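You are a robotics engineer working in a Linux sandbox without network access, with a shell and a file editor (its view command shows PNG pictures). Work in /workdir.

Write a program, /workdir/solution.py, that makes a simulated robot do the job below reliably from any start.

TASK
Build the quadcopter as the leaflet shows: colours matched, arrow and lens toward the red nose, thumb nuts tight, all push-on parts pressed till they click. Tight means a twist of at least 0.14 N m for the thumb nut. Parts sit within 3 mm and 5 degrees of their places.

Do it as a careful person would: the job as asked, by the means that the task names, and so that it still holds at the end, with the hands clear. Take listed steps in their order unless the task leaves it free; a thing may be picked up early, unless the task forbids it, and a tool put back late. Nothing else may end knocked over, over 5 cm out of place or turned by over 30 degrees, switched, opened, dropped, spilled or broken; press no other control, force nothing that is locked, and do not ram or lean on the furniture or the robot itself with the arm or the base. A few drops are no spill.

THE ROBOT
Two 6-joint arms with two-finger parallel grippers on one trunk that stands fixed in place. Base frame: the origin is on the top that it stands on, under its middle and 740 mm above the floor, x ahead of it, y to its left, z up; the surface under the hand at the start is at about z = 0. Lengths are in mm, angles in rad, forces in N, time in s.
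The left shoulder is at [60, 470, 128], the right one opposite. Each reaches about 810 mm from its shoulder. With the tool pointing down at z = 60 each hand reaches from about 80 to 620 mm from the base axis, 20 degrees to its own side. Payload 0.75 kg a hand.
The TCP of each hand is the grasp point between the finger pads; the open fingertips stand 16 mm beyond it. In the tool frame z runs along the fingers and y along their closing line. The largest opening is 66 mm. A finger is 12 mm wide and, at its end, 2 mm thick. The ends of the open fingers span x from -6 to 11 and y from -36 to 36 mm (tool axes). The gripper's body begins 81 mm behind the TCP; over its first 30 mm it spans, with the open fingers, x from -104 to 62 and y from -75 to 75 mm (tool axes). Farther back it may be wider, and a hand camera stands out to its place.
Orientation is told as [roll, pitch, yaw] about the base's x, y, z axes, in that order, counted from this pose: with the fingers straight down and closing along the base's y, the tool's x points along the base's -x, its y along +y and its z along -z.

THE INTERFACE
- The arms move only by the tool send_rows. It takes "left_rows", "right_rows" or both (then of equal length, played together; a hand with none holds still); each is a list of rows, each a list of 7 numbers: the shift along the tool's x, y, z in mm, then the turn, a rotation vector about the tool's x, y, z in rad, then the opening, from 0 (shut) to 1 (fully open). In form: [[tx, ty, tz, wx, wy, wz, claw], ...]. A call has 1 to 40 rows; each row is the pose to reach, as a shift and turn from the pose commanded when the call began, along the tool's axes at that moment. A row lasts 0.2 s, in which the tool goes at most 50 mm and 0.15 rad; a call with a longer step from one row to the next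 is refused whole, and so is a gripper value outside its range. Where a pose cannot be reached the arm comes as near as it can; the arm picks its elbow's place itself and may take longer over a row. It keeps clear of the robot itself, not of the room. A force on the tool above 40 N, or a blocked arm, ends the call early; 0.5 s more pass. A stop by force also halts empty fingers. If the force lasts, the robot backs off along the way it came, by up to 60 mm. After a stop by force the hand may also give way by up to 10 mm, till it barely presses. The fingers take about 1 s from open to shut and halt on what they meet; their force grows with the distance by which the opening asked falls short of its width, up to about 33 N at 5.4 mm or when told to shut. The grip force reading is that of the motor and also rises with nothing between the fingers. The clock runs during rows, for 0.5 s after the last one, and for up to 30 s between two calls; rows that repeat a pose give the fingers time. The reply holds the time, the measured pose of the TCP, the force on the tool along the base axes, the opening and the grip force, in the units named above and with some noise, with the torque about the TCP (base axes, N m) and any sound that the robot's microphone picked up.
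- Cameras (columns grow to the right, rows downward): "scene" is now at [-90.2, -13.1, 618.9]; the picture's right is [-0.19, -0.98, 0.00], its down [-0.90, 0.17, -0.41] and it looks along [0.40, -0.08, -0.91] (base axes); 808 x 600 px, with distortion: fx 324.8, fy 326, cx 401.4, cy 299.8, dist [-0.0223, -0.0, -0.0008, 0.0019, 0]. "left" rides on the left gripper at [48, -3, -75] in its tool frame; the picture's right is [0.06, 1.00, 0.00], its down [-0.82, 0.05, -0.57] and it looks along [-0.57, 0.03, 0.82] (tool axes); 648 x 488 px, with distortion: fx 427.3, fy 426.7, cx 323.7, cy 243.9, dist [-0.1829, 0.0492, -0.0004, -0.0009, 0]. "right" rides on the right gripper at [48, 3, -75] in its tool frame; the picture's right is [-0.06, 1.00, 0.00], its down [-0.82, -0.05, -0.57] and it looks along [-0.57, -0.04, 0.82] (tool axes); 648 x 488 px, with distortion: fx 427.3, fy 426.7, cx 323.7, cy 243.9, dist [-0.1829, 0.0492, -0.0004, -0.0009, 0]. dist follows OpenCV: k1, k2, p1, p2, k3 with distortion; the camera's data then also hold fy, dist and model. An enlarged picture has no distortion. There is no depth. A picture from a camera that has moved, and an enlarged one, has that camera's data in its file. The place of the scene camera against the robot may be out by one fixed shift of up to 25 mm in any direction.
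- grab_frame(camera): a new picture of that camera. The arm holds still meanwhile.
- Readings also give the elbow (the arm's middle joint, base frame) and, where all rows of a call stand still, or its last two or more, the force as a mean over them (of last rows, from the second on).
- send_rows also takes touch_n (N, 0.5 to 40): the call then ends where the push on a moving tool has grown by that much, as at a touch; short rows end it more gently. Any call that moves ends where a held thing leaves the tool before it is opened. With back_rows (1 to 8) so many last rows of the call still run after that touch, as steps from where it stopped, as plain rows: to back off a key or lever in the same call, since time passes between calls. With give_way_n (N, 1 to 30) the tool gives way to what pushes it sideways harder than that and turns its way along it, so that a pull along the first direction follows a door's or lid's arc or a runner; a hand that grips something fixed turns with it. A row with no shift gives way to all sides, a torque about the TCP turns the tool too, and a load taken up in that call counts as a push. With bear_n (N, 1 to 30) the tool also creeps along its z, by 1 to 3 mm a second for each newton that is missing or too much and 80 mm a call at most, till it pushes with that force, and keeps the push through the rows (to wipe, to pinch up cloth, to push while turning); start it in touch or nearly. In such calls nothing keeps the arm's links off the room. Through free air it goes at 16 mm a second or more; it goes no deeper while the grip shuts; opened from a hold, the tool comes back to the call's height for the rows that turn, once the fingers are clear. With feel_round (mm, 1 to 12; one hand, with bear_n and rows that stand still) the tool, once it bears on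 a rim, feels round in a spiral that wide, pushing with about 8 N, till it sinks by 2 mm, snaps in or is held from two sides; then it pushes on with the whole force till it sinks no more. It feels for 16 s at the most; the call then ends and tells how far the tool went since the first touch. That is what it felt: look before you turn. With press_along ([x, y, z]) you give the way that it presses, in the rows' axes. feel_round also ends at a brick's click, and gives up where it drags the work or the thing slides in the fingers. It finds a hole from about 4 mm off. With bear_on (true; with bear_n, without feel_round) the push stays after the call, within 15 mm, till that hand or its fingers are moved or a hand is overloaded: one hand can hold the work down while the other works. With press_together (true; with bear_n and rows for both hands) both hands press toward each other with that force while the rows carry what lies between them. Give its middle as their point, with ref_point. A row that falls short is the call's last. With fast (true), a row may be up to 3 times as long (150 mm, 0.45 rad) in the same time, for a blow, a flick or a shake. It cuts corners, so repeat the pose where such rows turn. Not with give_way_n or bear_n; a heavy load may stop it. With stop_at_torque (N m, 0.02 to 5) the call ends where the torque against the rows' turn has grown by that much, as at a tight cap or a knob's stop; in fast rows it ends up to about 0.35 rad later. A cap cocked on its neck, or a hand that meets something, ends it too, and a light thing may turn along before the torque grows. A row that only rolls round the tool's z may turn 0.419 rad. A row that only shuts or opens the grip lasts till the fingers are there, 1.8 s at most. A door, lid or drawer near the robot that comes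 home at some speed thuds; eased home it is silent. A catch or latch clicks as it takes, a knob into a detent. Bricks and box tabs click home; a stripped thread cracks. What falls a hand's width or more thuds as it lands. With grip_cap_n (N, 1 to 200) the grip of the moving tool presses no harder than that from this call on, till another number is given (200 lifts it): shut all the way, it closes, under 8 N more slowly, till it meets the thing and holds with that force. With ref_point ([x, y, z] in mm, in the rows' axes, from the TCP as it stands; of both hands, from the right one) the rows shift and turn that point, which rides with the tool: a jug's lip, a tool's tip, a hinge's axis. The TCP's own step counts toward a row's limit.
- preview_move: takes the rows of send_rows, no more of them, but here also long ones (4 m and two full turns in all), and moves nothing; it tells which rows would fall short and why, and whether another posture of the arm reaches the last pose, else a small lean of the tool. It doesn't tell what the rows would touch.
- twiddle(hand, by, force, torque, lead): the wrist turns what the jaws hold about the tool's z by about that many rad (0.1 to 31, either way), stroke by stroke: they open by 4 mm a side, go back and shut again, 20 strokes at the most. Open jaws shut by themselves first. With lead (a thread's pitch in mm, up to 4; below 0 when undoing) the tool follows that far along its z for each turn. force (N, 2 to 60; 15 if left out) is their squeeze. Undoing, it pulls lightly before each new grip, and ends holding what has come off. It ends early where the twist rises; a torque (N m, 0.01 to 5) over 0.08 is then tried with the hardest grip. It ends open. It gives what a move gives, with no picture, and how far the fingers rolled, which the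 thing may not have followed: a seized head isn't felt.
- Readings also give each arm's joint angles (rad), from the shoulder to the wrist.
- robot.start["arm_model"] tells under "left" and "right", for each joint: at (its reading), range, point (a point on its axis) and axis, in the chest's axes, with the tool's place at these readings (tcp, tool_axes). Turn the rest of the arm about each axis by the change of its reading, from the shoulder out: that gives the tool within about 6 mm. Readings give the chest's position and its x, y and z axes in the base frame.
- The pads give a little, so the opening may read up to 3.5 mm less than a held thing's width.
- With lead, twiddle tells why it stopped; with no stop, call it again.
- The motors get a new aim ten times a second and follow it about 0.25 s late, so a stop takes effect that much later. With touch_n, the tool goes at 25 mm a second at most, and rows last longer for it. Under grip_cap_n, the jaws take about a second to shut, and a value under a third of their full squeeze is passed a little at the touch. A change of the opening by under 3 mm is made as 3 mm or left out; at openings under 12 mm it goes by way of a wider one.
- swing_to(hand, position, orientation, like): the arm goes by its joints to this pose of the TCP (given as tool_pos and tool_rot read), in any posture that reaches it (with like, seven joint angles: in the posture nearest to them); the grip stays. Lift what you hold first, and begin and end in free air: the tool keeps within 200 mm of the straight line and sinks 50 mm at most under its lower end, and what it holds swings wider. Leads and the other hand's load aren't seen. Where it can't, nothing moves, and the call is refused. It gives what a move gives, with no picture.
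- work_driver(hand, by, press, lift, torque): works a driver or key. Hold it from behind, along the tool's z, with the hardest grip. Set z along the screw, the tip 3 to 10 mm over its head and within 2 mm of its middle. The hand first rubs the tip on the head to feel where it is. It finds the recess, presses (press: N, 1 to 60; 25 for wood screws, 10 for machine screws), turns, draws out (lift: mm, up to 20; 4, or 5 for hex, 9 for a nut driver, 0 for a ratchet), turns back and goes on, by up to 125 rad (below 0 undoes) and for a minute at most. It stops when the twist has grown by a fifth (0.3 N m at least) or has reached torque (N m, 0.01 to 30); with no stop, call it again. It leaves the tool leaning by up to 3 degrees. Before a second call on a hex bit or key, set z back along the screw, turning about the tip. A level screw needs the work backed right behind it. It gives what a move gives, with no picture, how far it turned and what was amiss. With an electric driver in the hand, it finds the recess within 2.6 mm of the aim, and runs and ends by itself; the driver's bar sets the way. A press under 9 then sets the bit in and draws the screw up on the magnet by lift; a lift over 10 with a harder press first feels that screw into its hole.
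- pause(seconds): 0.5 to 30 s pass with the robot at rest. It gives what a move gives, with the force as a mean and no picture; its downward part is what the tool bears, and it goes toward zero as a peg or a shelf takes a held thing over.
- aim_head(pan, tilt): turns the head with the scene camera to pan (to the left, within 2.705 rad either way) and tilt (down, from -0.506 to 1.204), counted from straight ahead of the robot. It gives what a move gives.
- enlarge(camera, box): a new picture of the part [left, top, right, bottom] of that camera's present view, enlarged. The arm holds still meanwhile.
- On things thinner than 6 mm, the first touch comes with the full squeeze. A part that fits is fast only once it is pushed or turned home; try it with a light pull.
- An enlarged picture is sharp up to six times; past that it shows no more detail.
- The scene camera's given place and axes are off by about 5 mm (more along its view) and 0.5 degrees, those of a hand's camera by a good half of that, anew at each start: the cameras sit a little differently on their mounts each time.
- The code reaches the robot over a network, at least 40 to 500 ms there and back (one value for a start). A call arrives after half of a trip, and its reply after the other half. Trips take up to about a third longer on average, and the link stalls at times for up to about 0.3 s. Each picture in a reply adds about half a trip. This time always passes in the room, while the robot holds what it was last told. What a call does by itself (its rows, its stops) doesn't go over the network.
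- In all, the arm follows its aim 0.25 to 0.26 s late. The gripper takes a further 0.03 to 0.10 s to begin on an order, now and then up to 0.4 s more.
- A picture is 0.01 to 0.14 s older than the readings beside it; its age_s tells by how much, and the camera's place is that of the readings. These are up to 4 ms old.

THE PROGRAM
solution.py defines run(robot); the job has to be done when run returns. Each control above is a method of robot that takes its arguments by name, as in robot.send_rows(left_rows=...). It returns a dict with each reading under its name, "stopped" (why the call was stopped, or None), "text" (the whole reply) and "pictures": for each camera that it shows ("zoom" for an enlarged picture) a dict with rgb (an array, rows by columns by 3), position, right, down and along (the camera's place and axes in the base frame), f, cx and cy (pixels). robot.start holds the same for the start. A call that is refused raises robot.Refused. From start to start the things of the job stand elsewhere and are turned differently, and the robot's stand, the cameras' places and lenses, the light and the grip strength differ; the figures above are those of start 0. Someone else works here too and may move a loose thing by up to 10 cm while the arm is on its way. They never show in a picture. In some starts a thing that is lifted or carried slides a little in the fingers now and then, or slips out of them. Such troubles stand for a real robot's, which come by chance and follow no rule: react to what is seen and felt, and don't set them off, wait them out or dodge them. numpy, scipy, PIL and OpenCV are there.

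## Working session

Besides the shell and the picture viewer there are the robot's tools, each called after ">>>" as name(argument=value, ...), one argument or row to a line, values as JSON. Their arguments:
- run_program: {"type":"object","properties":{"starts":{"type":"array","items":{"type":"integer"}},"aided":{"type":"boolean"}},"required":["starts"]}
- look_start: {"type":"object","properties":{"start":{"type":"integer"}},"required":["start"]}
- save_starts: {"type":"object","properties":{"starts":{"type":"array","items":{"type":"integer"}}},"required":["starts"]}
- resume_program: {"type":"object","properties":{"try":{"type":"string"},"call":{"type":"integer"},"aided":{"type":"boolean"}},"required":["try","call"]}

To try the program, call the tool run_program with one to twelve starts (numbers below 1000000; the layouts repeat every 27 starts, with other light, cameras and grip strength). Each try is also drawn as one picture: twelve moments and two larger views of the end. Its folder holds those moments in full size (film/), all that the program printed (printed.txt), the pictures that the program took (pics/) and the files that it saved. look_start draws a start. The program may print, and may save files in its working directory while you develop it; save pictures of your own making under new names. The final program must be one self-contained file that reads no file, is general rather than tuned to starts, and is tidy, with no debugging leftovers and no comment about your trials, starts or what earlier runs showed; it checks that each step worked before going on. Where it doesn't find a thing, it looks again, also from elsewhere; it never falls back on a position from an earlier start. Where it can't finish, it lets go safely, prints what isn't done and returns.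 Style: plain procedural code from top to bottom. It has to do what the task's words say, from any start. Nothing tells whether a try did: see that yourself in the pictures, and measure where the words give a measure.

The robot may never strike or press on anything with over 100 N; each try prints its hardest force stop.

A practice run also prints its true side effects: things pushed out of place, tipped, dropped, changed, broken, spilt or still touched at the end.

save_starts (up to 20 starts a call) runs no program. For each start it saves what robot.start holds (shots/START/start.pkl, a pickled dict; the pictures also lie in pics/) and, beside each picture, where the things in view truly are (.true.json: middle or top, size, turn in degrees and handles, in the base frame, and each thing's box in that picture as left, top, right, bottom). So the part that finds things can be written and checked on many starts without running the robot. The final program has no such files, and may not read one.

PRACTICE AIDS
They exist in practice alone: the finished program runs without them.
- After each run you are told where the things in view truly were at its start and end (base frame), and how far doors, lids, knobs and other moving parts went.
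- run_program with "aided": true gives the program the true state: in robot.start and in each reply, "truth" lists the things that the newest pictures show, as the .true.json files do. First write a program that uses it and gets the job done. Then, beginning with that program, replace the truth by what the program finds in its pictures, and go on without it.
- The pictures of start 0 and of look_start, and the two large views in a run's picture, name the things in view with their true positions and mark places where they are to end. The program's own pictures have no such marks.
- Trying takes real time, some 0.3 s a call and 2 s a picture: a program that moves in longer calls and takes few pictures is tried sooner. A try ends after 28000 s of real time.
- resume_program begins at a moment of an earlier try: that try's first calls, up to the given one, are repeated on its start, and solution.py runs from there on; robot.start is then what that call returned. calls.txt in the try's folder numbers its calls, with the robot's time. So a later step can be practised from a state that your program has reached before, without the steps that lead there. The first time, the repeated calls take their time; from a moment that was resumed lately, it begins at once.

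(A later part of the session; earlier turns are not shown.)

>>> run_program(
  starts=[7,8,9,10,11,12],
  aided=true,
)

```text
start 7: the program ran to its end; ended at 856 s after 518 calls; force stops 0; side effects: none; picture: runs/051_start7/film.png
truly, at the start (base frame, mm): drone body middle [172.0, 27.0, 15.0], turned 16.0 degrees; motor arm middle [223.0, 246.0, 19.0], turned 63.0 degrees; motor arm middle [250.0, 392.0, 19.0], turned 115.0 degrees; motor arm middle [377.0, 233.0, 19.0], turned 80.0 degrees; motor arm middle [320.0, 399.0, 19.0], turned 99.0 degrees; top deck middle [492.0, 420.0, 7.0], turned 10.0 degrees; flight controller middle [314.0, 143.0, 7.0], turned 159.0 degrees; canopy middle [259.0, -237.0, 12.0], turned -15.0 degrees; battery pack middle [116.0, -178.0, 13.0], turned 101.0 degrees; antenna middle [456.0, 231.0, 8.0], turned -147.0 degrees; propeller middle [645.0, -300.0, 9.0], turned 146.0 degrees; propeller middle [243.0, -348.0, 9.0], turned 21.0 degrees; propeller middle [381.0, -319.0, 9.0], turned -34.0 degrees; thumb nut middle [353.0, -10.0, 7.0], turned 145.0 degrees; thumb nut middle [463.0, -180.0, 7.0], turned 43.0 degrees; quadcopter leaflet middle [628.0, 8.0, 133.0], turned -84.0 degrees
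truly, at the end (base frame, mm): drone body middle [172.0, 27.0, 15.0], turned 16.0 degrees; motor arm middle [223.0, 246.0, 19.0], turned 63.0 degrees; motor arm middle [250.0, 392.0, 19.0], turned 115.0 degrees; motor arm middle [108.0, 220.0, 19.0], turned 1.0 degrees; motor arm middle [320.0, 399.0, 19.0], turned 99.0 degrees; top deck middle [492.0, 420.0, 7.0], turned 10.0 degrees; flight controller middle [314.0, 143.0, 7.0], turned 159.0 degrees; canopy middle [268.0, -287.0, 12.0], turned -12.0 degrees; battery pack middle [116.0, -178.0, 13.0], turned 101.0 degrees; drone camera middle [371.0, 262.0, 11.0], turned 90.0 degrees; antenna middle [456.0, 231.0, 8.0], turned -147.0 degrees; propeller middle [79.0, -215.0, 9.0], turned 138.0 degrees; propeller middle [645.0, -300.0, 9.0], turned 146.0 degrees; propeller middle [381.0, -319.0, 9.0], turned -34.0 degrees; thumb nut middle [394.0, -176.0, 7.0], turned -96.0 degrees; thumb nut middle [448.0, -280.0, 7.0], turned -53.0 degrees
Not done: arm, arm, arm, arm, deck, nut, nut, nut, nut, controller, canopy, battery, camera, antenna, propeller, propeller, propeller, propeller

start 8: the program ran to its end; ended at 664 s after 333 calls; force stops 0; side effects: none; picture: runs/051_start8/film.png
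truly, at the start (base frame, mm): drone body middle [189.0, 25.0, 15.0], turned -93.0 degrees; motor arm middle [177.0, 257.0, 19.0], turned 84.0 degrees; motor arm middle [199.0, 407.0, 19.0], turned 98.0 degrees; motor arm middle [455.0, 222.0, 19.0], turned 50.0 degrees; motor arm middle [269.0, 420.0, 19.0], turned 99.0 degrees; top deck middle [525.0, 410.0, 7.0], turned -6.0 degrees; flight controller middle [474.0, 112.0, 7.0], turned -173.0 degrees; canopy middle [465.0, -127.0, 12.0], turned 131.0 degrees; battery pack middle [425.0, -448.0, 13.0], turned 92.0 degrees; drone camera middle [279.0, -310.0, 11.0], turned 38.0 degrees; propeller middle [425.0, -37.0, 9.0], turned 130.0 degrees; propeller middle [309.0, -218.0, 9.0], turned 119.0 degrees; propeller middle [398.0, -322.0, 9.0], turned -50.0 degrees; thumb nut middle [587.0, -278.0, 7.0], turned 103.0 degrees; thumb nut middle [333.0, -52.0, 7.0], turned 107.0 degrees; thumb nut middle [445.0, -201.0, 7.0], turned -175.0 degrees
truly, at the end (base frame, mm): drone body middle [189.0, 25.0, 15.0], turned -93.0 degrees; motor arm middle [271.0, 261.0, 19.0], turned 134.0 degrees; motor arm middle [199.0, 407.0, 19.0], turned 98.0 degrees; motor arm middle [455.0, 222.0, 19.0], turned 50.0 degrees; motor arm middle [269.0, 420.0, 19.0], turned 99.0 degrees; top deck middle [525.0, 410.0, 7.0], turned -6.0 degrees; flight controller middle [474.0, 112.0, 7.0], turned -173.0 degrees; canopy middle [465.0, -127.0, 12.0], turned 131.0 degrees; battery pack middle [425.0, -448.0, 13.0], turned 92.0 degrees; drone camera middle [327.0, -396.0, 11.0], turned 178.0 degrees; antenna middle [258.0, 155.0, 8.0], turned -2.0 degrees; propeller middle [425.0, -37.0, 9.0], turned 130.0 degrees; propeller middle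 [309.0, -218.0, 9.0], turned 119.0 degrees; propeller middle [398.0, -322.0, 9.0], turned -50.0 degrees; thumb nut middle [391.0, -198.0, 7.0], turned -37.0 degrees
Not done: arm, arm, arm, arm, deck, nut, nut, nut, nut, controller, canopy, battery, camera, antenna, propeller, propeller, propeller, propeller

start 9: the program ran to its end; ended at 918 s after 546 calls; force stops 0; side effects: none; picture: runs/051_start9/film.png
truly, at the start (base frame, mm): drone body middle [332.0, 91.0, 15.0], turned -95.0 degrees; motor arm middle [316.0, 237.0, 19.0], turned 104.0 degrees; top deck middle [424.0, 288.0, 7.0], turned -161.0 degrees; flight controller middle [373.0, -32.0, 7.0], turned 170.0 degrees; battery pack middle [346.0, -321.0, 13.0], turned 126.0 degrees; drone camera middle [305.0, -104.0, 11.0], turned -120.0 degrees; propeller middle [427.0, -115.0, 9.0], turned -101.0 degrees; propeller middle [283.0, -422.0, 9.0], turned 77.0 degrees; propeller middle [493.0, -244.0, 9.0], turned -95.0 degrees; thumb nut middle [469.0, 95.0, 7.0], turned 38.0 degrees; thumb nut middle [452.0, -275.0, 7.0], turned 158.0 degrees; thumb nut middle [394.0, -267.0, 7.0], turned -12.0 degrees; quadcopter leaflet middle [614.0, 49.0, 133.0], turned -91.0 degrees
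truly, at the end (base frame, mm): drone body middle [332.0, 91.0, 15.0], turned -95.0 degrees; motor arm middle [183.0, 265.0, 19.0], turned 109.0 degrees; motor arm middle [217.0, 373.0, 19.0], turned 87.0 degrees; motor arm middle [316.0, 237.0, 19.0], turned 104.0 degrees; top deck middle [424.0, 288.0, 7.0], turned -161.0 degrees; canopy middle [519.0, -396.0, 12.0], turned -75.0 degrees; battery pack middle [346.0, -321.0, 13.0], turned 126.0 degrees; drone camera middle [338.0, 405.0, 11.0], turned -172.0 degrees; propeller middle [312.0, -203.0, 9.0], turned -180.0 degrees; propeller middle [493.0, -244.0, 9.0], turned -95.0 degrees; thumb nut middle [469.0, 95.0, 7.0], turned 38.0 degrees; thumb nut middle [432.0, -317.0, 7.0], turned -95.0 degrees; thumb nut middle [394.0, -259.0, 7.0], turned 121.0 degrees
Not done: arm, arm, arm, arm, deck, nut, nut, nut, nut, controller, canopy, battery, camera, antenna, propeller, propeller, propeller, propeller

start 10: the program ran to its end; ended at 676 s after 341 calls; force stops 0; side effects: none; picture: runs/051_start10/film.png
truly, at the start (base frame, mm): drone body middle [294.0, -59.0, 15.0], turned -9.0 degrees; motor arm middle [222.0, 131.0, 19.0], turned 109.0 degrees; motor arm middle [228.0, 254.0, 19.0], turned 115.0 degrees; motor arm middle [399.0, 94.0, 19.0], turned 101.0 degrees; motor arm middle [319.0, 315.0, 19.0], turned 110.0 degrees; top deck middle [455.0, 350.0, 7.0], turned -151.0 degrees; flight controller middle [48.0, -228.0, 7.0], turned 27.0 degrees; canopy middle [349.0, -578.0, 12.0], turned 22.0 degrees; battery pack middle [445.0, -190.0, 13.0], turned 7.0 degrees; drone camera middle [132.0, -312.0, 11.0], turned 47.0 degrees; propeller middle [414.0, -86.0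, 9.0], turned -155.0 degrees; propeller middle [485.0, -339.0, 9.0], turned -107.0 degrees; propeller middle [504.0, 46.0, 9.0], turned -89.0 degrees; propeller middle [219.0, -470.0, 9.0], turned 143.0 degrees; quadcopter leaflet middle [642.0, -45.0, 133.0], turned -92.0 degrees
truly, at the end (base frame, mm): drone body middle [294.0, -59.0, 15.0], turned -9.0 degrees; motor arm middle [222.0, 131.0, 19.0], turned 109.0 degrees; motor arm middle [312.0, 178.0, 19.0], turned -146.0 degrees; motor arm middle [399.0, 94.0, 19.0], turned 101.0 degrees; motor arm middle [319.0, 315.0, 19.0], turned 110.0 degrees; top deck middle [455.0, 350.0, 7.0], turned -151.0 degrees; flight controller middle [48.0, -228.0, 7.0], turned 27.0 degrees; canopy middle [349.0, -578.0, 12.0], turned 22.0 degrees; battery pack middle [445.0, -190.0, 13.0], turned 7.0 degrees; drone camera middle [100.0, -273.0, 11.0], turned -179.0 degrees; propeller middle [368.0, -358.0, 9.0], turned 45.0 degrees; propeller middle [485.0, -339.0, 9.0], turned -107.0 degrees; propeller middle [504.0, 46.0, 9.0], turned -89.0 degrees; propeller middle [219.0, -470.0, 9.0], turned 143.0 degrees; thumb nut middle [332.0, -314.0, 7.0], turned -89.0 degrees
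Not done: arm, arm, arm, arm, deck, nut, nut, nut, nut, controller, canopy, battery, camera, antenna, propeller, propeller, propeller, propeller

start 11: the program ran to its end; ended at 1033 s after 524 calls; force stops 0; side effects: none; picture: runs/051_start11/film.png
truly, at the start (base frame, mm): drone body middle [330.0, 53.0, 15.0], turned -8.0 degrees; motor arm middle [252.0, 207.0, 19.0], turned 61.0 degrees; motor arm middle [261.0, 336.0, 19.0], turned 89.0 degrees; motor arm middle [321.0, 246.0, 19.0], turned 88.0 degrees; motor arm middle [308.0, 373.0, 19.0], turned 93.0 degrees; top deck middle [489.0, 295.0, 7.0], turned 94.0 degrees; flight controller middle [415.0, -397.0, 7.0], turned 18.0 degrees; canopy middle [326.0, -61.0, 12.0], turned -101.0 degrees; battery pack middle [408.0, -108.0, 13.0], turned -49.0 degrees; drone camera middle [217.0, -98.0, 11.0], turned -17.0 degrees; propeller middle [288.0, -185.0, 9.0], turned 176.0 degrees; propeller middle [405.0, -287.0, 9.0], turned 45.0 degrees; propeller middle [547.0, -335.0, 9.0], turned -55.0 degrees; propeller middle [491.0, -454.0, 9.0], turned 61.0 degrees; thumb nut middle [40.0, -250.0, 7.0], turned 123.0 degrees; thumb nut middle [305.0, -235.0, 7.0], turned -11.0 degrees
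truly, at the end (base frame, mm): drone body middle [330.0, 53.0, 15.0], turned -8.0 degrees; motor arm middle [407.0, 403.0, 19.0], turned -180.0 degrees; motor arm middle [261.0, 336.0, 19.0], turned 89.0 degrees; motor arm middle [321.0, 246.0, 19.0], turned 88.0 degrees; motor arm middle [308.0, 373.0, 19.0], turned 93.0 degrees; top deck middle [489.0, 295.0, 7.0], turned 94.0 degrees; flight controller middle [415.0, -397.0, 7.0], turned 18.0 degrees; canopy middle [326.0, -61.0, 12.0], turned -101.0 degrees; battery pack middle [408.0, -108.0, 13.0], turned -49.0 degrees; drone camera middle [115.0, -156.0, 11.0], turned -44.0 degrees; propeller middle [288.0, -185.0, 9.0], turned 176.0 degrees; propeller middle [405.0, -287.0, 9.0], turned 45.0 degrees; propeller middle [547.0, -335.0, 9.0], turned -55.0 degrees; propeller middle [150.0, -318.0, 9.0], turned -98.0 degrees; thumb nut middle [369.0, 165.0, 7.0], turned -116.0 degrees; thumb nut middle [40.0, -250.0, 7.0], turned 123.0 degrees
Not done: arm, arm, arm, arm, deck, nut, nut, nut, nut, controller, canopy, battery, camera, antenna, propeller, propeller, propeller, propeller

start 12: the program ran to its end; ended at 568 s after 368 calls; force stops 0; side effects: none; picture: runs/051_start12/film.png
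truly, at the start (base frame, mm): drone body middle [298.0, -19.0, 15.0], turned -4.0 degrees; motor arm middle [231.0, 262.0, 19.0], turned 76.0 degrees; motor arm middle [261.0, 378.0, 19.0], turned 95.0 degrees; motor arm middle [342.0, 220.0, 19.0], turned 108.0 degrees; motor arm middle [348.0, 383.0, 19.0], turned 83.0 degrees; top deck middle [481.0, 304.0, 7.0], turned -84.0 degrees; flight controller middle [270.0, 177.0, 7.0], turned 121.0 degrees; canopy middle [450.0, -213.0, 12.0], turned -56.0 degrees; battery pack middle [158.0, -308.0, 13.0], turned 179.0 degrees; drone camera middle [281.0, -277.0, 11.0], turned 120.0 degrees; antenna middle [297.0, 482.0, 8.0], turned 162.0 degrees; propeller middle [418.0, 14.0, 9.0], turned -106.0 degrees; propeller middle [415.0, -367.0, 9.0], turned 177.0 degrees; propeller middle [321.0, -147.0, 9.0], turned -49.0 degrees; propeller middle [510.0, -373.0, 9.0], turned 66.0 degrees; thumb nut middle [161.0, -365.0, 7.0], turned 23.0 degrees
truly, at the end (base frame, mm): drone body middle [298.0, -19.0, 15.0], turned -4.0 degrees; motor arm middle [231.0, 262.0, 19.0], turned 76.0 degrees; motor arm middle [110.0, 215.0, 19.0], turned 89.0 degrees; motor arm middle [342.0, 220.0, 19.0], turned 108.0 degrees; motor arm middle [348.0, 383.0, 19.0], turned 83.0 degrees; top deck middle [481.0, 304.0, 7.0], turned -84.0 degrees; flight controller middle [270.0, 177.0, 7.0], turned 121.0 degrees; canopy middle [450.0, -213.0, 12.0], turned -56.0 degrees; battery pack middle [158.0, -308.0, 13.0], turned 179.0 degrees; drone camera middle [167.0, -399.0, 10.0], turned 34.0 degrees; propeller middle [418.0, 14.0, 9.0], turned -106.0 degrees; propeller middle [415.0, -367.0, 9.0], turned 177.0 degrees; propeller middle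 [321.0, -147.0, 9.0], turned -49.0 degrees; propeller middle [364.0, -266.0, 9.0], turned 4.0 degrees; thumb nut middle [225.0, -284.0, 7.0], turned 22.0 degrees; thumb nut middle [499.0, -100.0, 7.0], turned 71.0 degrees
EXCEPTION ValueError('min() iterable argument is empty')
```

```bash
cd /workdir; ls runs | tail -20; grep -E "#####|SETBACK|STOP|===== " runs/051_start*/dbg.txt | cut -c1-200 | head -100
```

```text
049_start43
049_start44
049_start45
049_start49
049_start50
049_start52
049_start53
049_start6
050_start0
050_start1
050_start2
050_start3
050_start4
050_start5
051_start10
051_start11
051_start12
051_start7
051_start8
051_start9
runs/051_start10/dbg.txt:[47] ##### DROPPED nut [ 290.  -260.    43.9]
runs/051_start10/dbg.txt:[55] ##### TIPPED nut down [ 1.  0. -0.] [ 295.87 -263.91    9.75] [('thumb nut', [295.0, -263.0, 7.0], 'tilt', 0, -122.0)]
runs/051_start10/dbg.txt:[55] ===== carry nut 0.6 right [ 295.87 -263.91    9.75] [ 290. -260.]
runs/051_start10/dbg.txt:[59] SETBACK the nut lies otherwise than it did
runs/051_start10/dbg.txt:[65] ##### END nut down [-0.  0. -1.] [ 294.9  -263.66    6.52] [('thumb nut', [295.0, -263.0, 7.0], 'tilt', 0, -122.0)]
runs/051_start10/dbg.txt:[85] ##### DROPPED camera [ 130.   -200.     42.41]
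runs/051_start10/dbg.txt:[93] ##### TIPPED camera down [ 0. -1. -0.] [ 128.45 -181.13   10.  ] [('drone camera', [128.0, -181.0, 10.0], 'tilt', 90, -180.0)]
runs/051_start10/dbg.txt:[93] ===== carry camera 7.3 right [ 128.45 -181.13   10.  ] [ 130.  -204.6]
runs/051_start10/dbg.txt:[128] ##### END camera down [ 0.  0. -1.] [ 128.52 -199.52   11.  ] [('drone camera', [130.0, -199.0, 11.0], 'tilt', 0, -179.0)]
runs/051_start10/dbg.txt:[149] ##### DROPPED orange propeller [ 390.   -400.     41.78]
runs/051_start10/dbg.txt:[158] ##### TIPPED orange propeller down [0.   1.   0.08] [ 390.25 -405.34    7.59] [('propeller', [386.0, -397.0, 8.0], 'tilt', 89, 53.0)]
runs/051_start10/dbg.txt:[158] ===== carry orange propeller 0.4 right [ 390.25 -405.34    7.59] [ 370. -360.]
runs/051_start10/dbg.txt:[162] SETBACK the orange propeller lies otherwise than it did
runs/051_start10/dbg.txt:[164] ##### TIPPED orange propeller down [0.   1.   0.08] [ 386.85 -398.42    7.58] [('propeller', [386.0, -397.0, 8.0], 'tilt', 89, 53.0)]
runs/051_start10/dbg.txt:[164] ===== carry orange propeller 0.9 right [ 386.85 -398.42    7.58] [ 370. -360.]
runs/051_start10/dbg.txt:[196] ##### END orange propeller down [-0.  0. -1.] [ 369.59 -360.16    8.89] [('propeller', [368.0, -358.0, 9.0], 'tilt', 0, 45.0)]
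runs/051_start10/dbg.txt:[215] ##### DROPPED nut [110.   220.    44.45]
runs/051_start10/dbg.txt:[228] ##### END nut down [-0.  0. -1.] [112.41 220.07   6.52] [('thumb nut', [112.0, 217.0, 7.0], 'tilt', 0, 94.0)]
runs/051_start10/dbg.txt:[248] ##### DROPPED purple arm [270.   220.    53.52]
runs/051_start10/dbg.txt:[262] ##### TIPPED purple arm down [-0.07  1.    0.07] [291.42 224.76  11.8 ] [('motor arm', [290.0, 222.0, 12.0], 'tilt', 93, -140.0)]
runs/051_start10/dbg.txt:[262] ===== carry purple arm 2.5 left [291.42 224.76  11.8 ] [342.49 180.  ]
runs/051_start10/dbg.txt:[280]    STOP left [246.1, 229.1, 146.9] [-0.031, 0.638, -0.958] [1.2, -1.6, -0.6] [0.911, 0.274, 0.0, 1.614, 0.003, 1.894, -0.038] rows 21
runs/051_start10/dbg.txt:[280] SETBACK the purple arm slipped out of the fingers
runs/051_start10/dbg.txt:[288] ##### END purple arm down [-0.1  0.  -1. ] [313.   180.54  19.56] [('motor arm', [312.0, 178.0, 19.0], 'tilt', 6, -146.0)]
runs/051_start10/dbg.txt:[297] SETBACK in drop the camera is not where it was
runs/051_start10/dbg.txt:[303] ##### END camera down [ 0.  0. -1.] [ 129.82 -197.81   11.03] []
runs/051_start10/dbg.txt:[321] ##### DROPPED nut [ 330.   -320.     55.19]
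runs/051_start10/dbg.txt:[329] ##### TIPPED nut down [ 1. -0.  0.] [ 332.16 -314.53    9.75] [('thumb nut', [332.0, -314.0, 7.0], 'tilt', 0, -89.0)]
runs/051_start10/dbg.txt:[329] ===== carry nut 0.6 right [ 332.16 -314.53    9.75] [ 330. -320.]
runs/051_start10/dbg.txt:[333] SETBACK the nut lies otherwise than it did
runs/051_start10/dbg.txt:[339] ##### END nut down [ 0.  0. -1.] [ 332.52 -314.48    6.52] [('thumb nut', [332.0, -314.0, 7.0], 'tilt', 0, -89.0)]
runs/051_start11/dbg.txt:[47] ##### DROPPED nut [ 310.   -320.     57.34]
runs/051_start11/dbg.txt:[58] ##### END nut down [-0. -0. -1.] [ 313.29 -319.59    6.52] []
runs/051_start11/dbg.txt:[78] ##### DROPPED camera [ 170.   -220.     35.87]
runs/051_start11/dbg.txt:[90] ##### END camera down [-0. -0. -1.] [ 164.84 -221.79   11.  ] [('drone camera', [172.0, -218.0, 11.0], 'tilt', 0, -180.0)]
runs/051_start11/dbg.txt:[110] ##### DROPPED purple propeller [ 170.   -320.     34.75]
runs/051_start11/dbg.txt:[125] ##### END purple propeller down [-0. -0. -1.] [ 143.12 -323.75    8.88] [('propeller', [150.0, -318.0, 9.0], 'tilt', 159, -98.0)]
runs/051_start11/dbg.txt:[142] ##### DROPPED nut [ 230.  -240.    34.3]
runs/051_start11/dbg.txt:[151] ##### TIPPED nut down [1. 0. 0.] [ 266.98 -246.91    9.75] []
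runs/051_start11/dbg.txt:[151] ===== carry nut 1.7 right [ 266.98 -246.91    9.75] [ 270. -260.]
runs/051_start11/dbg.txt:[155] SETBACK the nut lies otherwise than it did
runs/051_start11/dbg.txt:[157] ##### TIPPED nut down [-0. -0.  1.] [ 266.89 -245.47    6.52] []
runs/051_start11/dbg.txt:[157] ===== carry nut 16.1 right [ 266.89 -245.47    6.52] [ 274.61 -264.61]
runs/051_start11/dbg.txt:[186] SETBACK the nut lies otherwise than it did
runs/051_start11/dbg.txt:[188] ##### TIPPED nut down [ 1. -0. -0.] [ 264.53 -258.35    9.71] []
runs/051_start11/dbg.txt:[188] ===== carry nut 1.3 right [ 264.53 -258.35    9.71] [ 250. -260.]
runs/051_start11/dbg.txt:[192] SETBACK the nut lies otherwise than it did
runs/051_start11/dbg.txt:[194] ##### TIPPED nut down [ 1. -0.  0.] [ 268.69 -259.39    9.77] []
runs/051_start11/dbg.txt:[194] ===== carry nut 1.8 right [ 268.69 -259.39    9.77] [ 270. -260.]
runs/051_start11/dbg.txt:[198] SETBACK the nut lies otherwise than it did
runs/051_start11/dbg.txt:[200] ##### TIPPED nut down [ 1. -0.  0.] [ 263.32 -255.28    9.71] []
runs/051_start11/dbg.txt:[200] ===== carry nut 4.3 right [ 263.32 -255.28    9.71] [ 250. -260.]
runs/051_start11/dbg.txt:[203] SETBACK the nut lies otherwise than it did
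runs/051_start11/dbg.txt:[205] ##### TIPPED nut down [ 1.  0. -0.] [ 269.16 -261.68    9.76] []
runs/051_start11/dbg.txt:[205] ===== carry nut 3.4 right [ 269.16 -261.68    9.76] [ 270. -260.]
runs/051_start11/dbg.txt:[208] SETBACK the nut lies otherwise than it did
runs/051_start11/dbg.txt:[210] ##### TIPPED nut down [ 1.  0. -0.] [ 268.   -258.29    9.73] []
runs/051_start11/dbg.txt:[210] ===== carry nut 17.5 right [ 268.   -258.29    9.73] [ 274.61 -264.61]
runs/051_start11/dbg.txt:[213] SETBACK the nut lies otherwise than it did
runs/051_start11/dbg.txt:[215] ##### TIPPED nut down [ 1.  0. -0.] [ 269.25 -260.58    9.73] []
runs/051_start11/dbg.txt:[215] ===== carry nut 5.4 right [ 269.25 -260.58    9.73] [ 270. -260.]
runs/051_start11/dbg.txt:[245] SETBACK the nut lies otherwise than it did
runs/051_start11/dbg.txt:[249] ##### END nut down [-0. -0.  1.] [ 269.27 -259.07    6.55] []
runs/051_start11/dbg.txt:[270] ##### DROPPED orange arm [410.   400.    48.04]
runs/051_start11/dbg.txt:[281] ##### TIPPED orange arm down [-0.07  1.    0.07] [407.89 389.24  11.76] [('motor arm', [404.0, 395.0, 12.0], 'tilt', 93, 143.0)]
runs/051_start11/dbg.txt:[281] ===== carry orange arm 16.1 left [407.89 389.24  11.76] [397.71 381.5 ]
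runs/051_start11/dbg.txt:[312] ##### TIPPED orange arm down [-0.07  1.    0.07] [429.45 397.28  11.85] [('motor arm', [424.0, 403.0, 12.0], 'tilt', 93, 6.0)]
runs/051_start11/dbg.txt:[312] ===== carry orange arm 0.3 left [429.45 397.28  11.85] [442.49 400.  ]
runs/051_start11/dbg.txt:[345] ##### END orange arm down [-0.1  -0.   -0.99] [412.06 398.67  19.57] [('motor arm', [407.0, 403.0, 19.0], 'tilt', 6, -180.0)]
runs/051_start11/dbg.txt:[366] ##### DROPPED camera [ 110.   -220.     42.06]
runs/051_start11/dbg.txt:[375] ##### TIPPED camera down [ 0. -1. -0.] [ 101.5  -159.31    9.98] [('drone camera', [107.0, -156.0, 10.0], 'tilt', 90, -64.0)]
runs/051_start11/dbg.txt:[375] ===== carry camera 0.8 right [ 101.5  -159.31    9.98] [ 113.25 -156.75]
runs/051_start11/dbg.txt:[409] ##### END camera down [ 0.  0. -1.] [ 109.56 -159.34   11.01] [('drone camera', [115.0, -156.0, 11.0], 'tilt', 0, -44.0)]
runs/051_start11/dbg.txt:[429] ##### DROPPED nut [370.   160.    42.04]
runs/051_start11/dbg.txt:[440] ##### TIPPED nut down [ 1.  0. -0.] [371.99 143.74   9.75] [('thumb nut', [372.0, 150.0, 10.0], 'tilt', 90, -25.0)]
runs/051_start11/dbg.txt:[440] ===== carry nut 15.7 left [371.99 143.74   9.75] [376.52 160.  ]
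runs/051_start11/dbg.txt:[444] SETBACK the nut is not where it was
runs/051_start11/dbg.txt:[450] ##### TIPPED nut down [1. 0. 0.] [371.89 145.92   9.74] [('thumb nut', [372.0, 150.0, 10.0], 'tilt', 90, -25.0)]
runs/051_start11/dbg.txt:[450] ===== carry nut 16.2 left [371.89 145.92   9.74] [376.52 160.  ]
runs/051_start11/dbg.txt:[481] ##### TIPPED nut down [ 1.  0. -0.] [370.97 161.15   9.76] [('thumb nut', [371.0, 166.0, 10.0], 'tilt', 90, -89.0)]
runs/051_start11/dbg.txt:[481] ===== carry nut 0.1 left [370.97 161.15   9.76] [370. 160.]
runs/051_start11/dbg.txt:[510] ##### TIPPED nut down [0. 0. 1.] [ 272.14 -259.66    6.61] []
runs/051_start11/dbg.txt:[510] ===== carry nut 31.1 right [ 272.14 -259.66    6.61] [ 270. -260.]
runs/051_start11/dbg.txt:[515] SETBACK the nut lies otherwise than it did
runs/051_start11/dbg.txt:[522] ##### END nut down [-0.  0. -1.] [369.59 160.25   6.52] [('thumb nut', [369.0, 165.0, 7.0], 'tilt', 0, -116.0)]
runs/051_start12/dbg.txt:[51] ##### DROPPED nut [ 250.   -160.     61.87]
runs/051_start12/dbg.txt:[59] ##### TIPPED nut down [ 1. -0. -0.] [ 233.   -171.      9.75] []
runs/051_start12/dbg.txt:[59] ===== carry nut 0.6 right [ 233.   -171.      9.75] [ 230. -180.]
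runs/051_start12/dbg.txt:[62] SETBACK the nut is not where it was
runs/051_start12/dbg.txt:[64] ##### TIPPED nut down [1. 0. 0.] [ 233.18 -169.99    9.73] []
runs/051_start12/dbg.txt:[64] ===== carry nut 0.8 right [ 233.18 -169.99    9.73] [ 230. -160.]
runs/051_start12/dbg.txt:[68] SETBACK the nut is not where it was
runs/051_start12/dbg.txt:[74] ##### TIPPED nut down [ 1.  0. -0.] [ 232.64 -170.89    9.76] []
runs/051_start12/dbg.txt:[74] ===== carry nut 2.6 right [ 232.64 -170.89    9.76] [ 230. -180.]
runs/051_start12/dbg.txt:[103] SETBACK the nut lies otherwise than it did
runs/051_start12/dbg.txt:[105] ##### TIPPED nut down [ 0. -0.  1.] [ 233.05 -178.93    6.55] []
runs/051_start12/dbg.txt:[105] ===== carry nut 15.9 right [ 233.05 -178.93    6.55] [ 223.48 -180.  ]
runs/051_start12/dbg.txt:[108] SETBACK the nut lies otherwise than it did
runs/051_start12/dbg.txt:[114] ##### END nut down [-0.  0. -1.] [ 231.62 -179.21    6.52] []
runs/051_start12/dbg.txt:[136] ##### DROPPED camera [ 250.   -300.     62.77]
```

```bash
cd /workdir/dev; wc -l src.py; cat mk.sh; cat x20.py; cat x22.py; cat dbg.py
```

```text
2234 src.py
#!/bin/bash
# dev build: mk.sh main.py [resume checkpoint]
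cd /workdir/dev
cat src.py dbg.py > ../solution.py
echo "RESUME = '$2'" >> ../solution.py
cat $1 >> ../solution.py
cat >> ../solution.py <<'E2'
_run = run
def run(robot):
    try: _run(robot)
    except Exception as e:
        import traceback; say(traceback.format_exc()); print('EXCEPTION', repr(e)[:200])
E2
python -m py_compile ../solution.py && rm -rf ../__pycache__
def run(robot):
    robot = Proxy(robot)
    if RESUME:
        w = restore(robot, RESUME)
        if 'setback' in RESUME:
            try: recover(w)
            except Setback as e: say('SETBACK in first recover', e); recover(w)
    else:
        w = new_world(robot)
    build(w)
    finish(w)
def truth_near(p, r=70):
    return [(t['name'], t['centre'], 'tilt', t.get('tilt'), t['yaw']) for t in DBG.get('truth', []) if norm(np.array(t['centre'])[:2] - p[:2]) < r]
def run(robot):
    robot = Proxy(robot); w = new_world(robot); survey(w); w['site'] = choose_site(w)
    rng = np.random.default_rng(int(abs(robot.start['left_tool_pos'][0] * 10)))
    for kind in ('nut', 'camera', 'propeller', 'nut', 'arm', 'camera', 'nut'):
        try:
            cands = [(takings(height_maps(w, p), p, p['pose'], False), p) for p in w['parts'] if p['kind'] == kind and p['pose'] is not None and is_upright(p['pose'])]
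            ways, part = min([c for c in cands if c[0]], key=lambda c: c[0][0][0] + rng.uniform(0, 2))
            _, hand, hold = ways[0]
            pick(w, hand, part, hold)
            tool = true_tool(w, hand); maps = height_maps(w)
            goals = []
            for spot in free_spots(w, maps, part, tool[:3, 3], [hand], dict.fromkeys(HANDS, 0)):
                for yaw in range(8):
                    for s in (1, -1):
                        tilt = turn(s * 0.85, 0, 0) if kind != 'camera' or rng.uniform() < .5 else turn(0, s * 0.85, 0)
                        g = shift(spot + rng.uniform(30, 65) * UP) @ turn(0, 0, yaw * PI / 4) @ tilt @ shift(-part['middle']) @ inv(part['grip'])
                        goals.append((pose_cost(maps, hand, g, hand_points(66)) + rng.uniform(0, 2), g))
            g = min(goals, key=lambda g: g[0])[1]
            travel(w, hand, g)
            set_jaws(w, hand, 66); w['robot'].pause(seconds=2)
            say('##### DROPPED', name_of(part), apply(g @ part['grip'], part['middle']))
            checkpoint(w, 'setback')
        except Setback as e: say('SETBACK in drop', e)
        shaken = True
        for attempt in range(8):
            try:
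                if shaken: recover(w); shaken = False
                for p in w['parts']:
                    if p['pose'] is None and (not p['sought'] or alike(p, part)): search(w, p)
                tipped = [p for p in w['parts'] if p['kind'] == kind and p['pose'] is not None and not is_upright(p['pose'])]
                if not tipped: break
                p = tipped[0]
                say('##### TIPPED', name_of(p), 'down', -p['pose'][2, :3], middle_of(p), truth_near(middle_of(p), 30))
                carry(w, p, relay_plans(w, height_maps(w, p), p, goals_of(w, p)))
            except (Setback, robot.Refused) as e:
                say('SETBACK', e); shaken = True
        if part['pose'] is not None:
            try:
                ways = takings(height_maps(w, part), part, part['pose'], True)
                _, hand, hold = ways[0]; make_room_for(w, hand)
                travel(w, hand, overlook(w, hand, part, part['pose'] @ hold), FULL_OPENING)
                shot = look_at(w, hand, part); dbg_pic(shot, 'end', [(part['solids'], part['pose'])]); dump(w, shot, 'end')
                say('##### END', name_of(part), 'down', -part['pose'][2, :3], middle_of(part), truth_near(middle_of(part), 30))
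            except (Setback, IndexError) as e: say('SETBACK at end', e)
        else: say('##### END lost', name_of(part))
    finish(w)
import pickle, time, os
np.set_printoptions(precision=2, suppress=True, linewidth=200)
DBG = dict(calls=0, n=0, f=None, t0=time.time())
def say(*a):
    if DBG['f'] is None: DBG['f'] = open('dbg.txt', 'w')
    print(f"[{DBG['calls']}]", *[np.round(x, 2) if isinstance(x, (float, np.floating)) else x for x in a], file=DBG['f'], flush=True)
class Proxy:
    def __init__(s, r): s.r = r; s.start = r.start; s.Refused = r.Refused
    def __getattr__(s, name):
        f = getattr(s.r, name)
        def call(**k):
            DBG['calls'] += 1
            out = f(**k)
            if out.get('truth'): DBG['truth'] = out['truth']
            if name not in ('grab_frame', 'enlarge'):
                import re
                odd = [l for l in out['text'].split('\n') if not re.match(r'(time|stops so far|left_|right_|chest|head pan|truth|every row|left joints allow|right joints allow)', l) and l.strip()]
                if odd or out['stopped']: say(name, 'TEXT', out['stopped'], odd)
                if out['stopped'] and 'torque' not in out['stopped'] and 'twist' not in out['stopped']:
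                    h = 'left' if 'left_rows' in k else 'right'
                    say('   STOP', h, out[h + '_tool_pos'], out[h + '_tool_rot'], out[h + '_wrist_force'], out[h + '_joint angles'], 'rows', len(k.get(h + '_rows', [])))
            return out
        return call
def note(*a):
    if DBG.get('g') is None: DBG['g'] = open('moves.txt', 'w')
    print(f"[{DBG['calls']}]", *[np.round(x, 2) if isinstance(x, (float, np.floating)) else x for x in a], file=DBG['g'], flush=True)
def dbg_reply(w, hand, reply, expected):
    import sys
    note(sys._getframe(2).f_code.co_name, sys._getframe(3).f_code.co_name, hand[0], 'tip', apply(true_tool(w, hand), TIP), 'dq', np.round((joint_reading(w, hand) - expected) * 1000, 0), 'F', reply[hand + '_wrist_force'], 'T', reply[hand + '_ft_torque'], 'open', reply[hand + '_opening'])
def dbg_pic(shot, tag, things=()):
    ims = []
    for pic in shot['pics']:
        I = np.ascontiguousarray(np.clip(pic['rgb'], 0, 255).astype(np.uint8)[:, :, ::-1])
        V = inv(shot['camera'])
        for k, (solids, T) in enumerate(things):
            r = outline(pic, solids, V @ T, [(s, V @ t) for j, (s, t) in enumerate(things) if j != k] + [(shot['jaws'], V @ shot['tool'])], 7)
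            for q in to_pixels(pic, r['rays']): cv2.circle(I, (int(round(q[0] * 4)), int(round(q[1] * 4))), 4, ((255, 255, 0), (255, 0, 255), (0, 255, 255))[k % 3], -1, cv2.LINE_AA, 2)
        ims.append(cv2.resize(I, (648, 488), interpolation=cv2.INTER_AREA))
    cv2.imwrite(f"d{DBG['calls']:04d}_{tag}.jpg", np.hstack(ims), [cv2.IMWRITE_JPEG_QUALITY, 85])
def checkpoint(w, tag):
    say('CHECKPOINT', tag, 'cpu', round(time.process_time()), 'real', round(time.time() - DBG['t0']))
    pickle.dump((DBG['calls'], {k: ({a: b for a, b in v.items() if a not in ('pictures', 'truth')} if k == 'reply' else v) for k, v in w.items() if k not in ('robot', 'lens')}), open(f"ck{DBG['calls']:04d}_{tag}.pkl", 'wb'))
def restore(robot, path):
    DBG['calls'], w = pickle.load(open(path, 'rb')); w['robot'] = robot
    w['lens'] = {h: picture(robot.r.grab_frame(camera=h)['pictures'][h]) for h in HANDS}; DBG['calls'] += 2
    return w
def deg(step): return np.r_[step[:3], np.degrees(step[3:])]
def dump(w, shot, tag):
    s = dict(shot, pics=[dict(p, rgb=p['rgb'].astype(np.uint8)) for p in shot['pics']])
    pickle.dump((s, {k: v for k, v in w.items() if k not in ('robot', 'lens', 'reply')}), open(f"s{DBG['calls']:04d}_{tag}.pkl", 'wb'))
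```

```bash
cd /workdir; for s in 12 7 8 9; do echo == $s; grep -E "#####|SETBACK|STOP" runs/051_start$s/dbg.txt | cut -c1-170 | tail -n +$([ $s = 12 ] && echo 12 || echo 1); done | sed 's/  */ /g' | head -110
```

```text
== 12
[145] ##### TIPPED camera down [0. 1. 0.] [ 172.83 -397.18 9.98] [('drone camera', [167.0, -399.0, 10.0], 'tilt', 90, 34.0)]
[170] ##### TIPPED camera down [0. 1. 0.] [ 172.78 -396.88 10. ] [('drone camera', [167.0, -399.0, 10.0], 'tilt', 90, 34.0)]
[170] SETBACK no way is found to move the camera
[172] ##### TIPPED camera down [0. 1. 0.] [ 172.78 -396.88 10. ] [('drone camera', [167.0, -399.0, 10.0], 'tilt', 90, 34.0)]
[172] SETBACK no way is found to move the camera
[172] ##### TIPPED camera down [0. 1. 0.] [ 172.78 -396.88 10. ] [('drone camera', [167.0, -399.0, 10.0], 'tilt', 90, 34.0)]
[172] SETBACK no way is found to move the camera
[172] ##### TIPPED camera down [0. 1. 0.] [ 172.78 -396.88 10. ] [('drone camera', [167.0, -399.0, 10.0], 'tilt', 90, 34.0)]
[172] SETBACK no way is found to move the camera
[172] ##### TIPPED camera down [0. 1. 0.] [ 172.78 -396.88 10. ] [('drone camera', [167.0, -399.0, 10.0], 'tilt', 90, 34.0)]
[172] SETBACK no way is found to move the camera
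[172] ##### TIPPED camera down [0. 1. 0.] [ 172.78 -396.88 10. ] [('drone camera', [167.0, -399.0, 10.0], 'tilt', 90, 34.0)]
[172] SETBACK no way is found to move the camera
[172] ##### TIPPED camera down [0. 1. 0.] [ 172.78 -396.88 10. ] [('drone camera', [167.0, -399.0, 10.0], 'tilt', 90, 34.0)]
[172] SETBACK no way is found to move the camera
[172] SETBACK at end list index out of range
[193] ##### DROPPED purple propeller [ 290. -400. 59.53]
[202] ##### TIPPED purple propeller down [0. 1. 0.08] [ 282.73 -332.54 7.59] [('propeller', [278.0, -337.0, 8.0], 'tilt', 89, 144.0)]
[233] ##### TIPPED purple propeller down [-0. 1. 0.08] [ 130.58 -199.53 7.58] [('propeller', [127.0, -202.0, 8.0], 'tilt', 89, 87.0)]
[267] ##### END purple propeller down [-0. 0. -1.] [ 368.3 -260.84 8.86] [('propeller', [364.0, -266.0, 9.0], 'tilt', 0, 4.0)]
[284] ##### DROPPED nut [ 190. -220. 47.58]
[295] ##### TIPPED nut down [ 1. 0. -0.] [ 187.59 -219.05 9.74] []
[299] SETBACK the nut lies otherwise than it did
[304] ##### END nut down [-0. 0. -1.] [ 187.55 -218.25 6.53] []
[324] ##### DROPPED purple arm [110. 220. 45.1]
[333] ##### TIPPED purple arm down [-0.07 1. 0.07] [123.74 232.72 11.76] [('motor arm', [127.0, 229.0, 12.0], 'tilt', 93, -125.0)]
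[368] ##### END purple arm down [-0.1 -0. -0.99] [109.72 217.59 19.57] [('motor arm', [110.0, 215.0, 19.0], 'tilt', 6, 89.0)]
== 7
[51] ##### DROPPED nut [ 310. -180. 55.25]
[60] ##### TIPPED nut down [ 1. -0. -0.] [ 312.05 -178.36 9.75] [('thumb nut', [311.0, -177.0, 7.0], 'tilt', 0, -169.0)]
[65] SETBACK the nut lies otherwise than it did
[72] ##### END nut down [ 0. -0. -1.] [ 310.87 -180.63 6.52] [('thumb nut', [311.0, -177.0, 7.0], 'tilt', 0, -169.0)]
[94] ##### DROPPED camera [ 390. -140. 57.59]
[103] ##### TIPPED camera down [ 0. 1. -0.] [319.79 -91.47 9.99] [('drone camera', [319.0, -88.0, 10.0], 'tilt', 90, 25.0)]
[139] ##### END camera down [ 0. -0. -1.] [409.56 139.5 11.01] [('drone camera', [410.0, 143.0, 11.0], 'tilt', 0, 45.0)]
[162] ##### DROPPED orange propeller [ 150. -260. 59.21]
[174] ##### END orange propeller down [-0. -0. -1.] [ 78.13 -217.34 8.88] [('propeller', [79.0, -215.0, 9.0], 'tilt', 0, 138.0)]
[190] ##### DROPPED nut [ 390. -180. 42.85]
[200] ##### TIPPED nut down [1. 0. 0.] [ 394.37 -179.32 9.75] [('thumb nut', [394.0, -176.0, 7.0], 'tilt', 0, -96.0)]
[204] SETBACK the nut lies otherwise than it did
[206] ##### TIPPED nut down [-0. 0. 1.] [ 394.24 -180.05 6.55] [('thumb nut', [394.0, -176.0, 7.0], 'tilt', 0, -96.0)]
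[210] SETBACK the nut lies otherwise than it did
[217] ##### END nut down [-0. -0. -1.] [ 393.14 -177.7 6.52] [('thumb nut', [394.0, -176.0, 7.0], 'tilt', 0, -96.0)]
[239] ##### DROPPED orange arm [390. 300. 46.08]
[248] ##### TIPPED orange arm down [-0.07 1. 0.07] [395.07 290.84 11.8 ] [('motor arm', [394.0, 293.0, 12.0], 'tilt', 93, 141.0)]
[283] ##### END orange arm down [-0.1 -0. -0.99] [369.42 279.97 19.59] [('motor arm', [369.0, 283.0, 19.0], 'tilt', 6, 0.0)]
[304] ##### DROPPED camera [370. 200. 60.67]
[312] ##### TIPPED camera down [-0. -1. 0.] [374.08 253.14 9.98] [('drone camera', [373.0, 256.0, 11.0], 'tilt', 180, 38.0)]
[342] ##### TIPPED camera down [-0. -1. 0.] [374.64 253.12 10.1 ] [('drone camera', [373.0, 255.0, 11.0], 'tilt', 180, 38.0)]
[346] SETBACK the camera lies otherwise than it did
[348] ##### TIPPED camera down [-0. 0. 1.] [375.7 254.06 11.03] [('drone camera', [373.0, 255.0, 11.0], 'tilt', 180, 38.0)]
[379] ##### TIPPED camera down [ 0. 1. -0.] [373.09 256.63 10.02] [('drone camera', [372.0, 258.0, 10.0], 'tilt', 90, 99.0)]
[412] ##### END camera down [ 0. -0. -1.] [372.39 259.87 11.01] [('drone camera', [371.0, 262.0, 11.0], 'tilt', 0, 90.0)]
[432] ##### DROPPED nut [ 450. -280. 62.15]
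[440] ##### TIPPED nut down [ 1. 0. -0.] [ 477.08 -279.27 9.75] []
[470] ##### TIPPED nut down [ 1. 0. -0.] [ 449.63 -280.21 9.75] [('thumb nut', [449.0, -277.0, 10.0], 'tilt', 90, 0.0)]
[500] SETBACK the nut lies otherwise than it did
[502] ##### TIPPED nut down [0. 0. 1.] [ 450.79 -282.63 6.54] [('thumb nut', [448.0, -280.0, 7.0], 'tilt', 0, -53.0)]
[505] SETBACK the nut lies otherwise than it did
[507] ##### TIPPED nut down [ 1. 0. -0.] [ 395.74 -178.57 9.75] []
[511] SETBACK the nut lies otherwise than it did
[516] ##### END nut down [ 0. -0. -1.] [ 448.75 -283.39 6.51] [('thumb nut', [448.0, -280.0, 7.0], 'tilt', 0, -53.0)]
== 8
[38] SETBACK in drop the nut is not where it was
[44] ##### END nut down [-0. 0. -1.] [ 449.27 -204.06 6.47] []
[68] ##### DROPPED camera [ 290. -320. 54.88]
[76] ##### TIPPED camera down [-0. 1. -0.] [ 241.01 -346.77 10. ] [('drone camera', [238.0, -343.0, 11.0], 'tilt', 0, 175.0)]
[80] SETBACK the camera lies otherwise than it did
[85] ##### END camera down [-0. 0. -1.] [ 241.83 -345.9 11.02] [('drone camera', [238.0, -343.0, 11.0], 'tilt', 0, 175.0)]
[106] ##### DROPPED purple propeller [ 130. -260. 64.26]
[117] ##### TIPPED purple propeller down [-0. 1. 0.08] [ 196.89 -252.77 7.58] [('propeller', [194.0, -250.0, 8.0], 'tilt', 89, -79.0)]
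[152] ##### END purple propeller down [-0. 0. -1.] [ 250.23 -257.69 8.86] [('propeller', [247.0, -253.0, 9.0], 'tilt', 0, -126.0)]
[156] SETBACK in drop the nut is not where it was
[167] ##### END nut down [-0. 0. -1.] [ 419.32 -126.64 6.52] [('thumb nut', [416.0, -124.0, 7.0], 'tilt', 0, -173.0)]
[188] ##### DROPPED orange arm [230. 260. 64.29]
[196] ##### TIPPED orange arm down [-0.07 -1. 0.07] [225.61 252.69 11.76] [('motor arm', [223.0, 253.0, 12.0], 'tilt', 93, 102.0)]
[231] ##### END orange arm down [-0.1 0. -0.99] [271.13 258.91 19.58] [('motor arm', [271.0, 261.0, 19.0], 'tilt', 6, 134.0)]
[251] ##### DROPPED camera [ 330. -400. 41.73]
[259] ##### TIPPED camera down [ 0.65 -0. -0.76] [ 315.87 -401.8 11.09] [('drone camera', [312.0, -398.0, 12.0], 'tilt', 40, -124.0)]
[293] ##### END camera down [ 0. 0. -1.] [ 330.69 -399.63 11.01] [('drone camera', [327.0, -396.0, 11.0], 'tilt', 0, 178.0)]
[314] ##### DROPPED nut [ 390. -200. 48.31]
[323] ##### TIPPED nut down [1. 0. 0.] [ 394.71 -202.42 9.75] []
[326] SETBACK the nut lies otherwise than it did
[331] ##### END nut down [ 0. 0. -1.] [ 394.17 -202.14 6.52] [('thumb nut', [391.0, -198.0, 7.0], 'tilt', 0, -37.0)]
== 9
[49] ##### DROPPED nut [ 390. -260. 64.14]
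[58] ##### TIPPED nut down [1. 0. 0.] [ 407.29 -293.04 9.75] []
[61] SETBACK the nut lies otherwise than it did
[63] ##### TIPPED nut down [-0. 0. 1.] [ 406.5 -291.69 6.52] [('thumb nut', [407.0, -292.0, 7.0], 'tilt', 180, -154.0)]
[95] SETBACK the nut lies otherwise than it did
[97] ##### TIPPED nut down [1. 0. 0.] [ 389.72 -255.16 9.71] [('thumb nut', [394.0, -260.0, 10.0], 'tilt', 90, 44.0)]
[101] SETBACK the nut lies otherwise than it did
[103] ##### TIPPED nut down [ 1. -0. -0.] [ 391.3 -260.24 9.75] [('thumb nut', [394.0, -260.0, 10.0], 'tilt', 90, 44.0)]
[106] SETBACK the nut is not where it was
[112] ##### TIPPED nut down [ 1. -0. -0.] [ 392.07 -260.06 9.75] []
[115] SETBACK the nut is not where it was
[117] ##### TIPPED nut down [ 1. -0. -0.] [ 393.82 -261.14 9.75] [('thumb nut', [394.0, -260.0, 10.0], 'tilt', 90, 44.0)]
[120] SETBACK the nut lies otherwise than it did
[122] ##### TIPPED nut down [1. 0. 0.] [ 388.97 -259.09 9.73] [('thumb nut', [394.0, -260.0, 10.0], 'tilt', 90, 44.0)]
[125] SETBACK the nut lies otherwise than it did
[127] ##### TIPPED nut down [ 1. -0. 0.] [ 390.27 -258.23 9.77] [('thumb nut', [394.0, -260.0, 10.0], 'tilt', 90, 44.0)]
[131] SETBACK the nut lies otherwise than it did
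[135] ##### END nut down [ 1. 0. -0.] [ 392.31 -260.52 9.75] [('thumb nut', [394.0, -260.0, 10.0], 'tilt', 90, 44.0)]
[155] ##### DROPPED camera [ 290. -180. 63.09]
[163] ##### TIPPED camera down [ 0. -1. -0.] [251.21 -94.28 10. ] [('drone camera', [253.0, -94.0, 11.0], 'tilt', 180, -119.0), ('thumb nut', [252.0, -122.0, 7.0], 'til
[168] SETBACK the camera lies otherwise than it did
[170] ##### TIPPED camera down [-0. 0. 1.] [252.49 -90.25 11.01] [('drone camera', [253.0, -94.0, 11.0], 'tilt', 180, -119.0)]
[200] ##### TIPPED camera down [-0. 1. 0.] [109.11 199.38 10.01] [('drone camera', [111.0, 198.0, 10.0], 'tilt', 90, -80.0)]
[235] ##### END camera down [ 0. -0. -1.] [351.95 399.59 11.02] [('drone camera', [354.0, 397.0, 11.0], 'tilt', 0, -136.0)]
```

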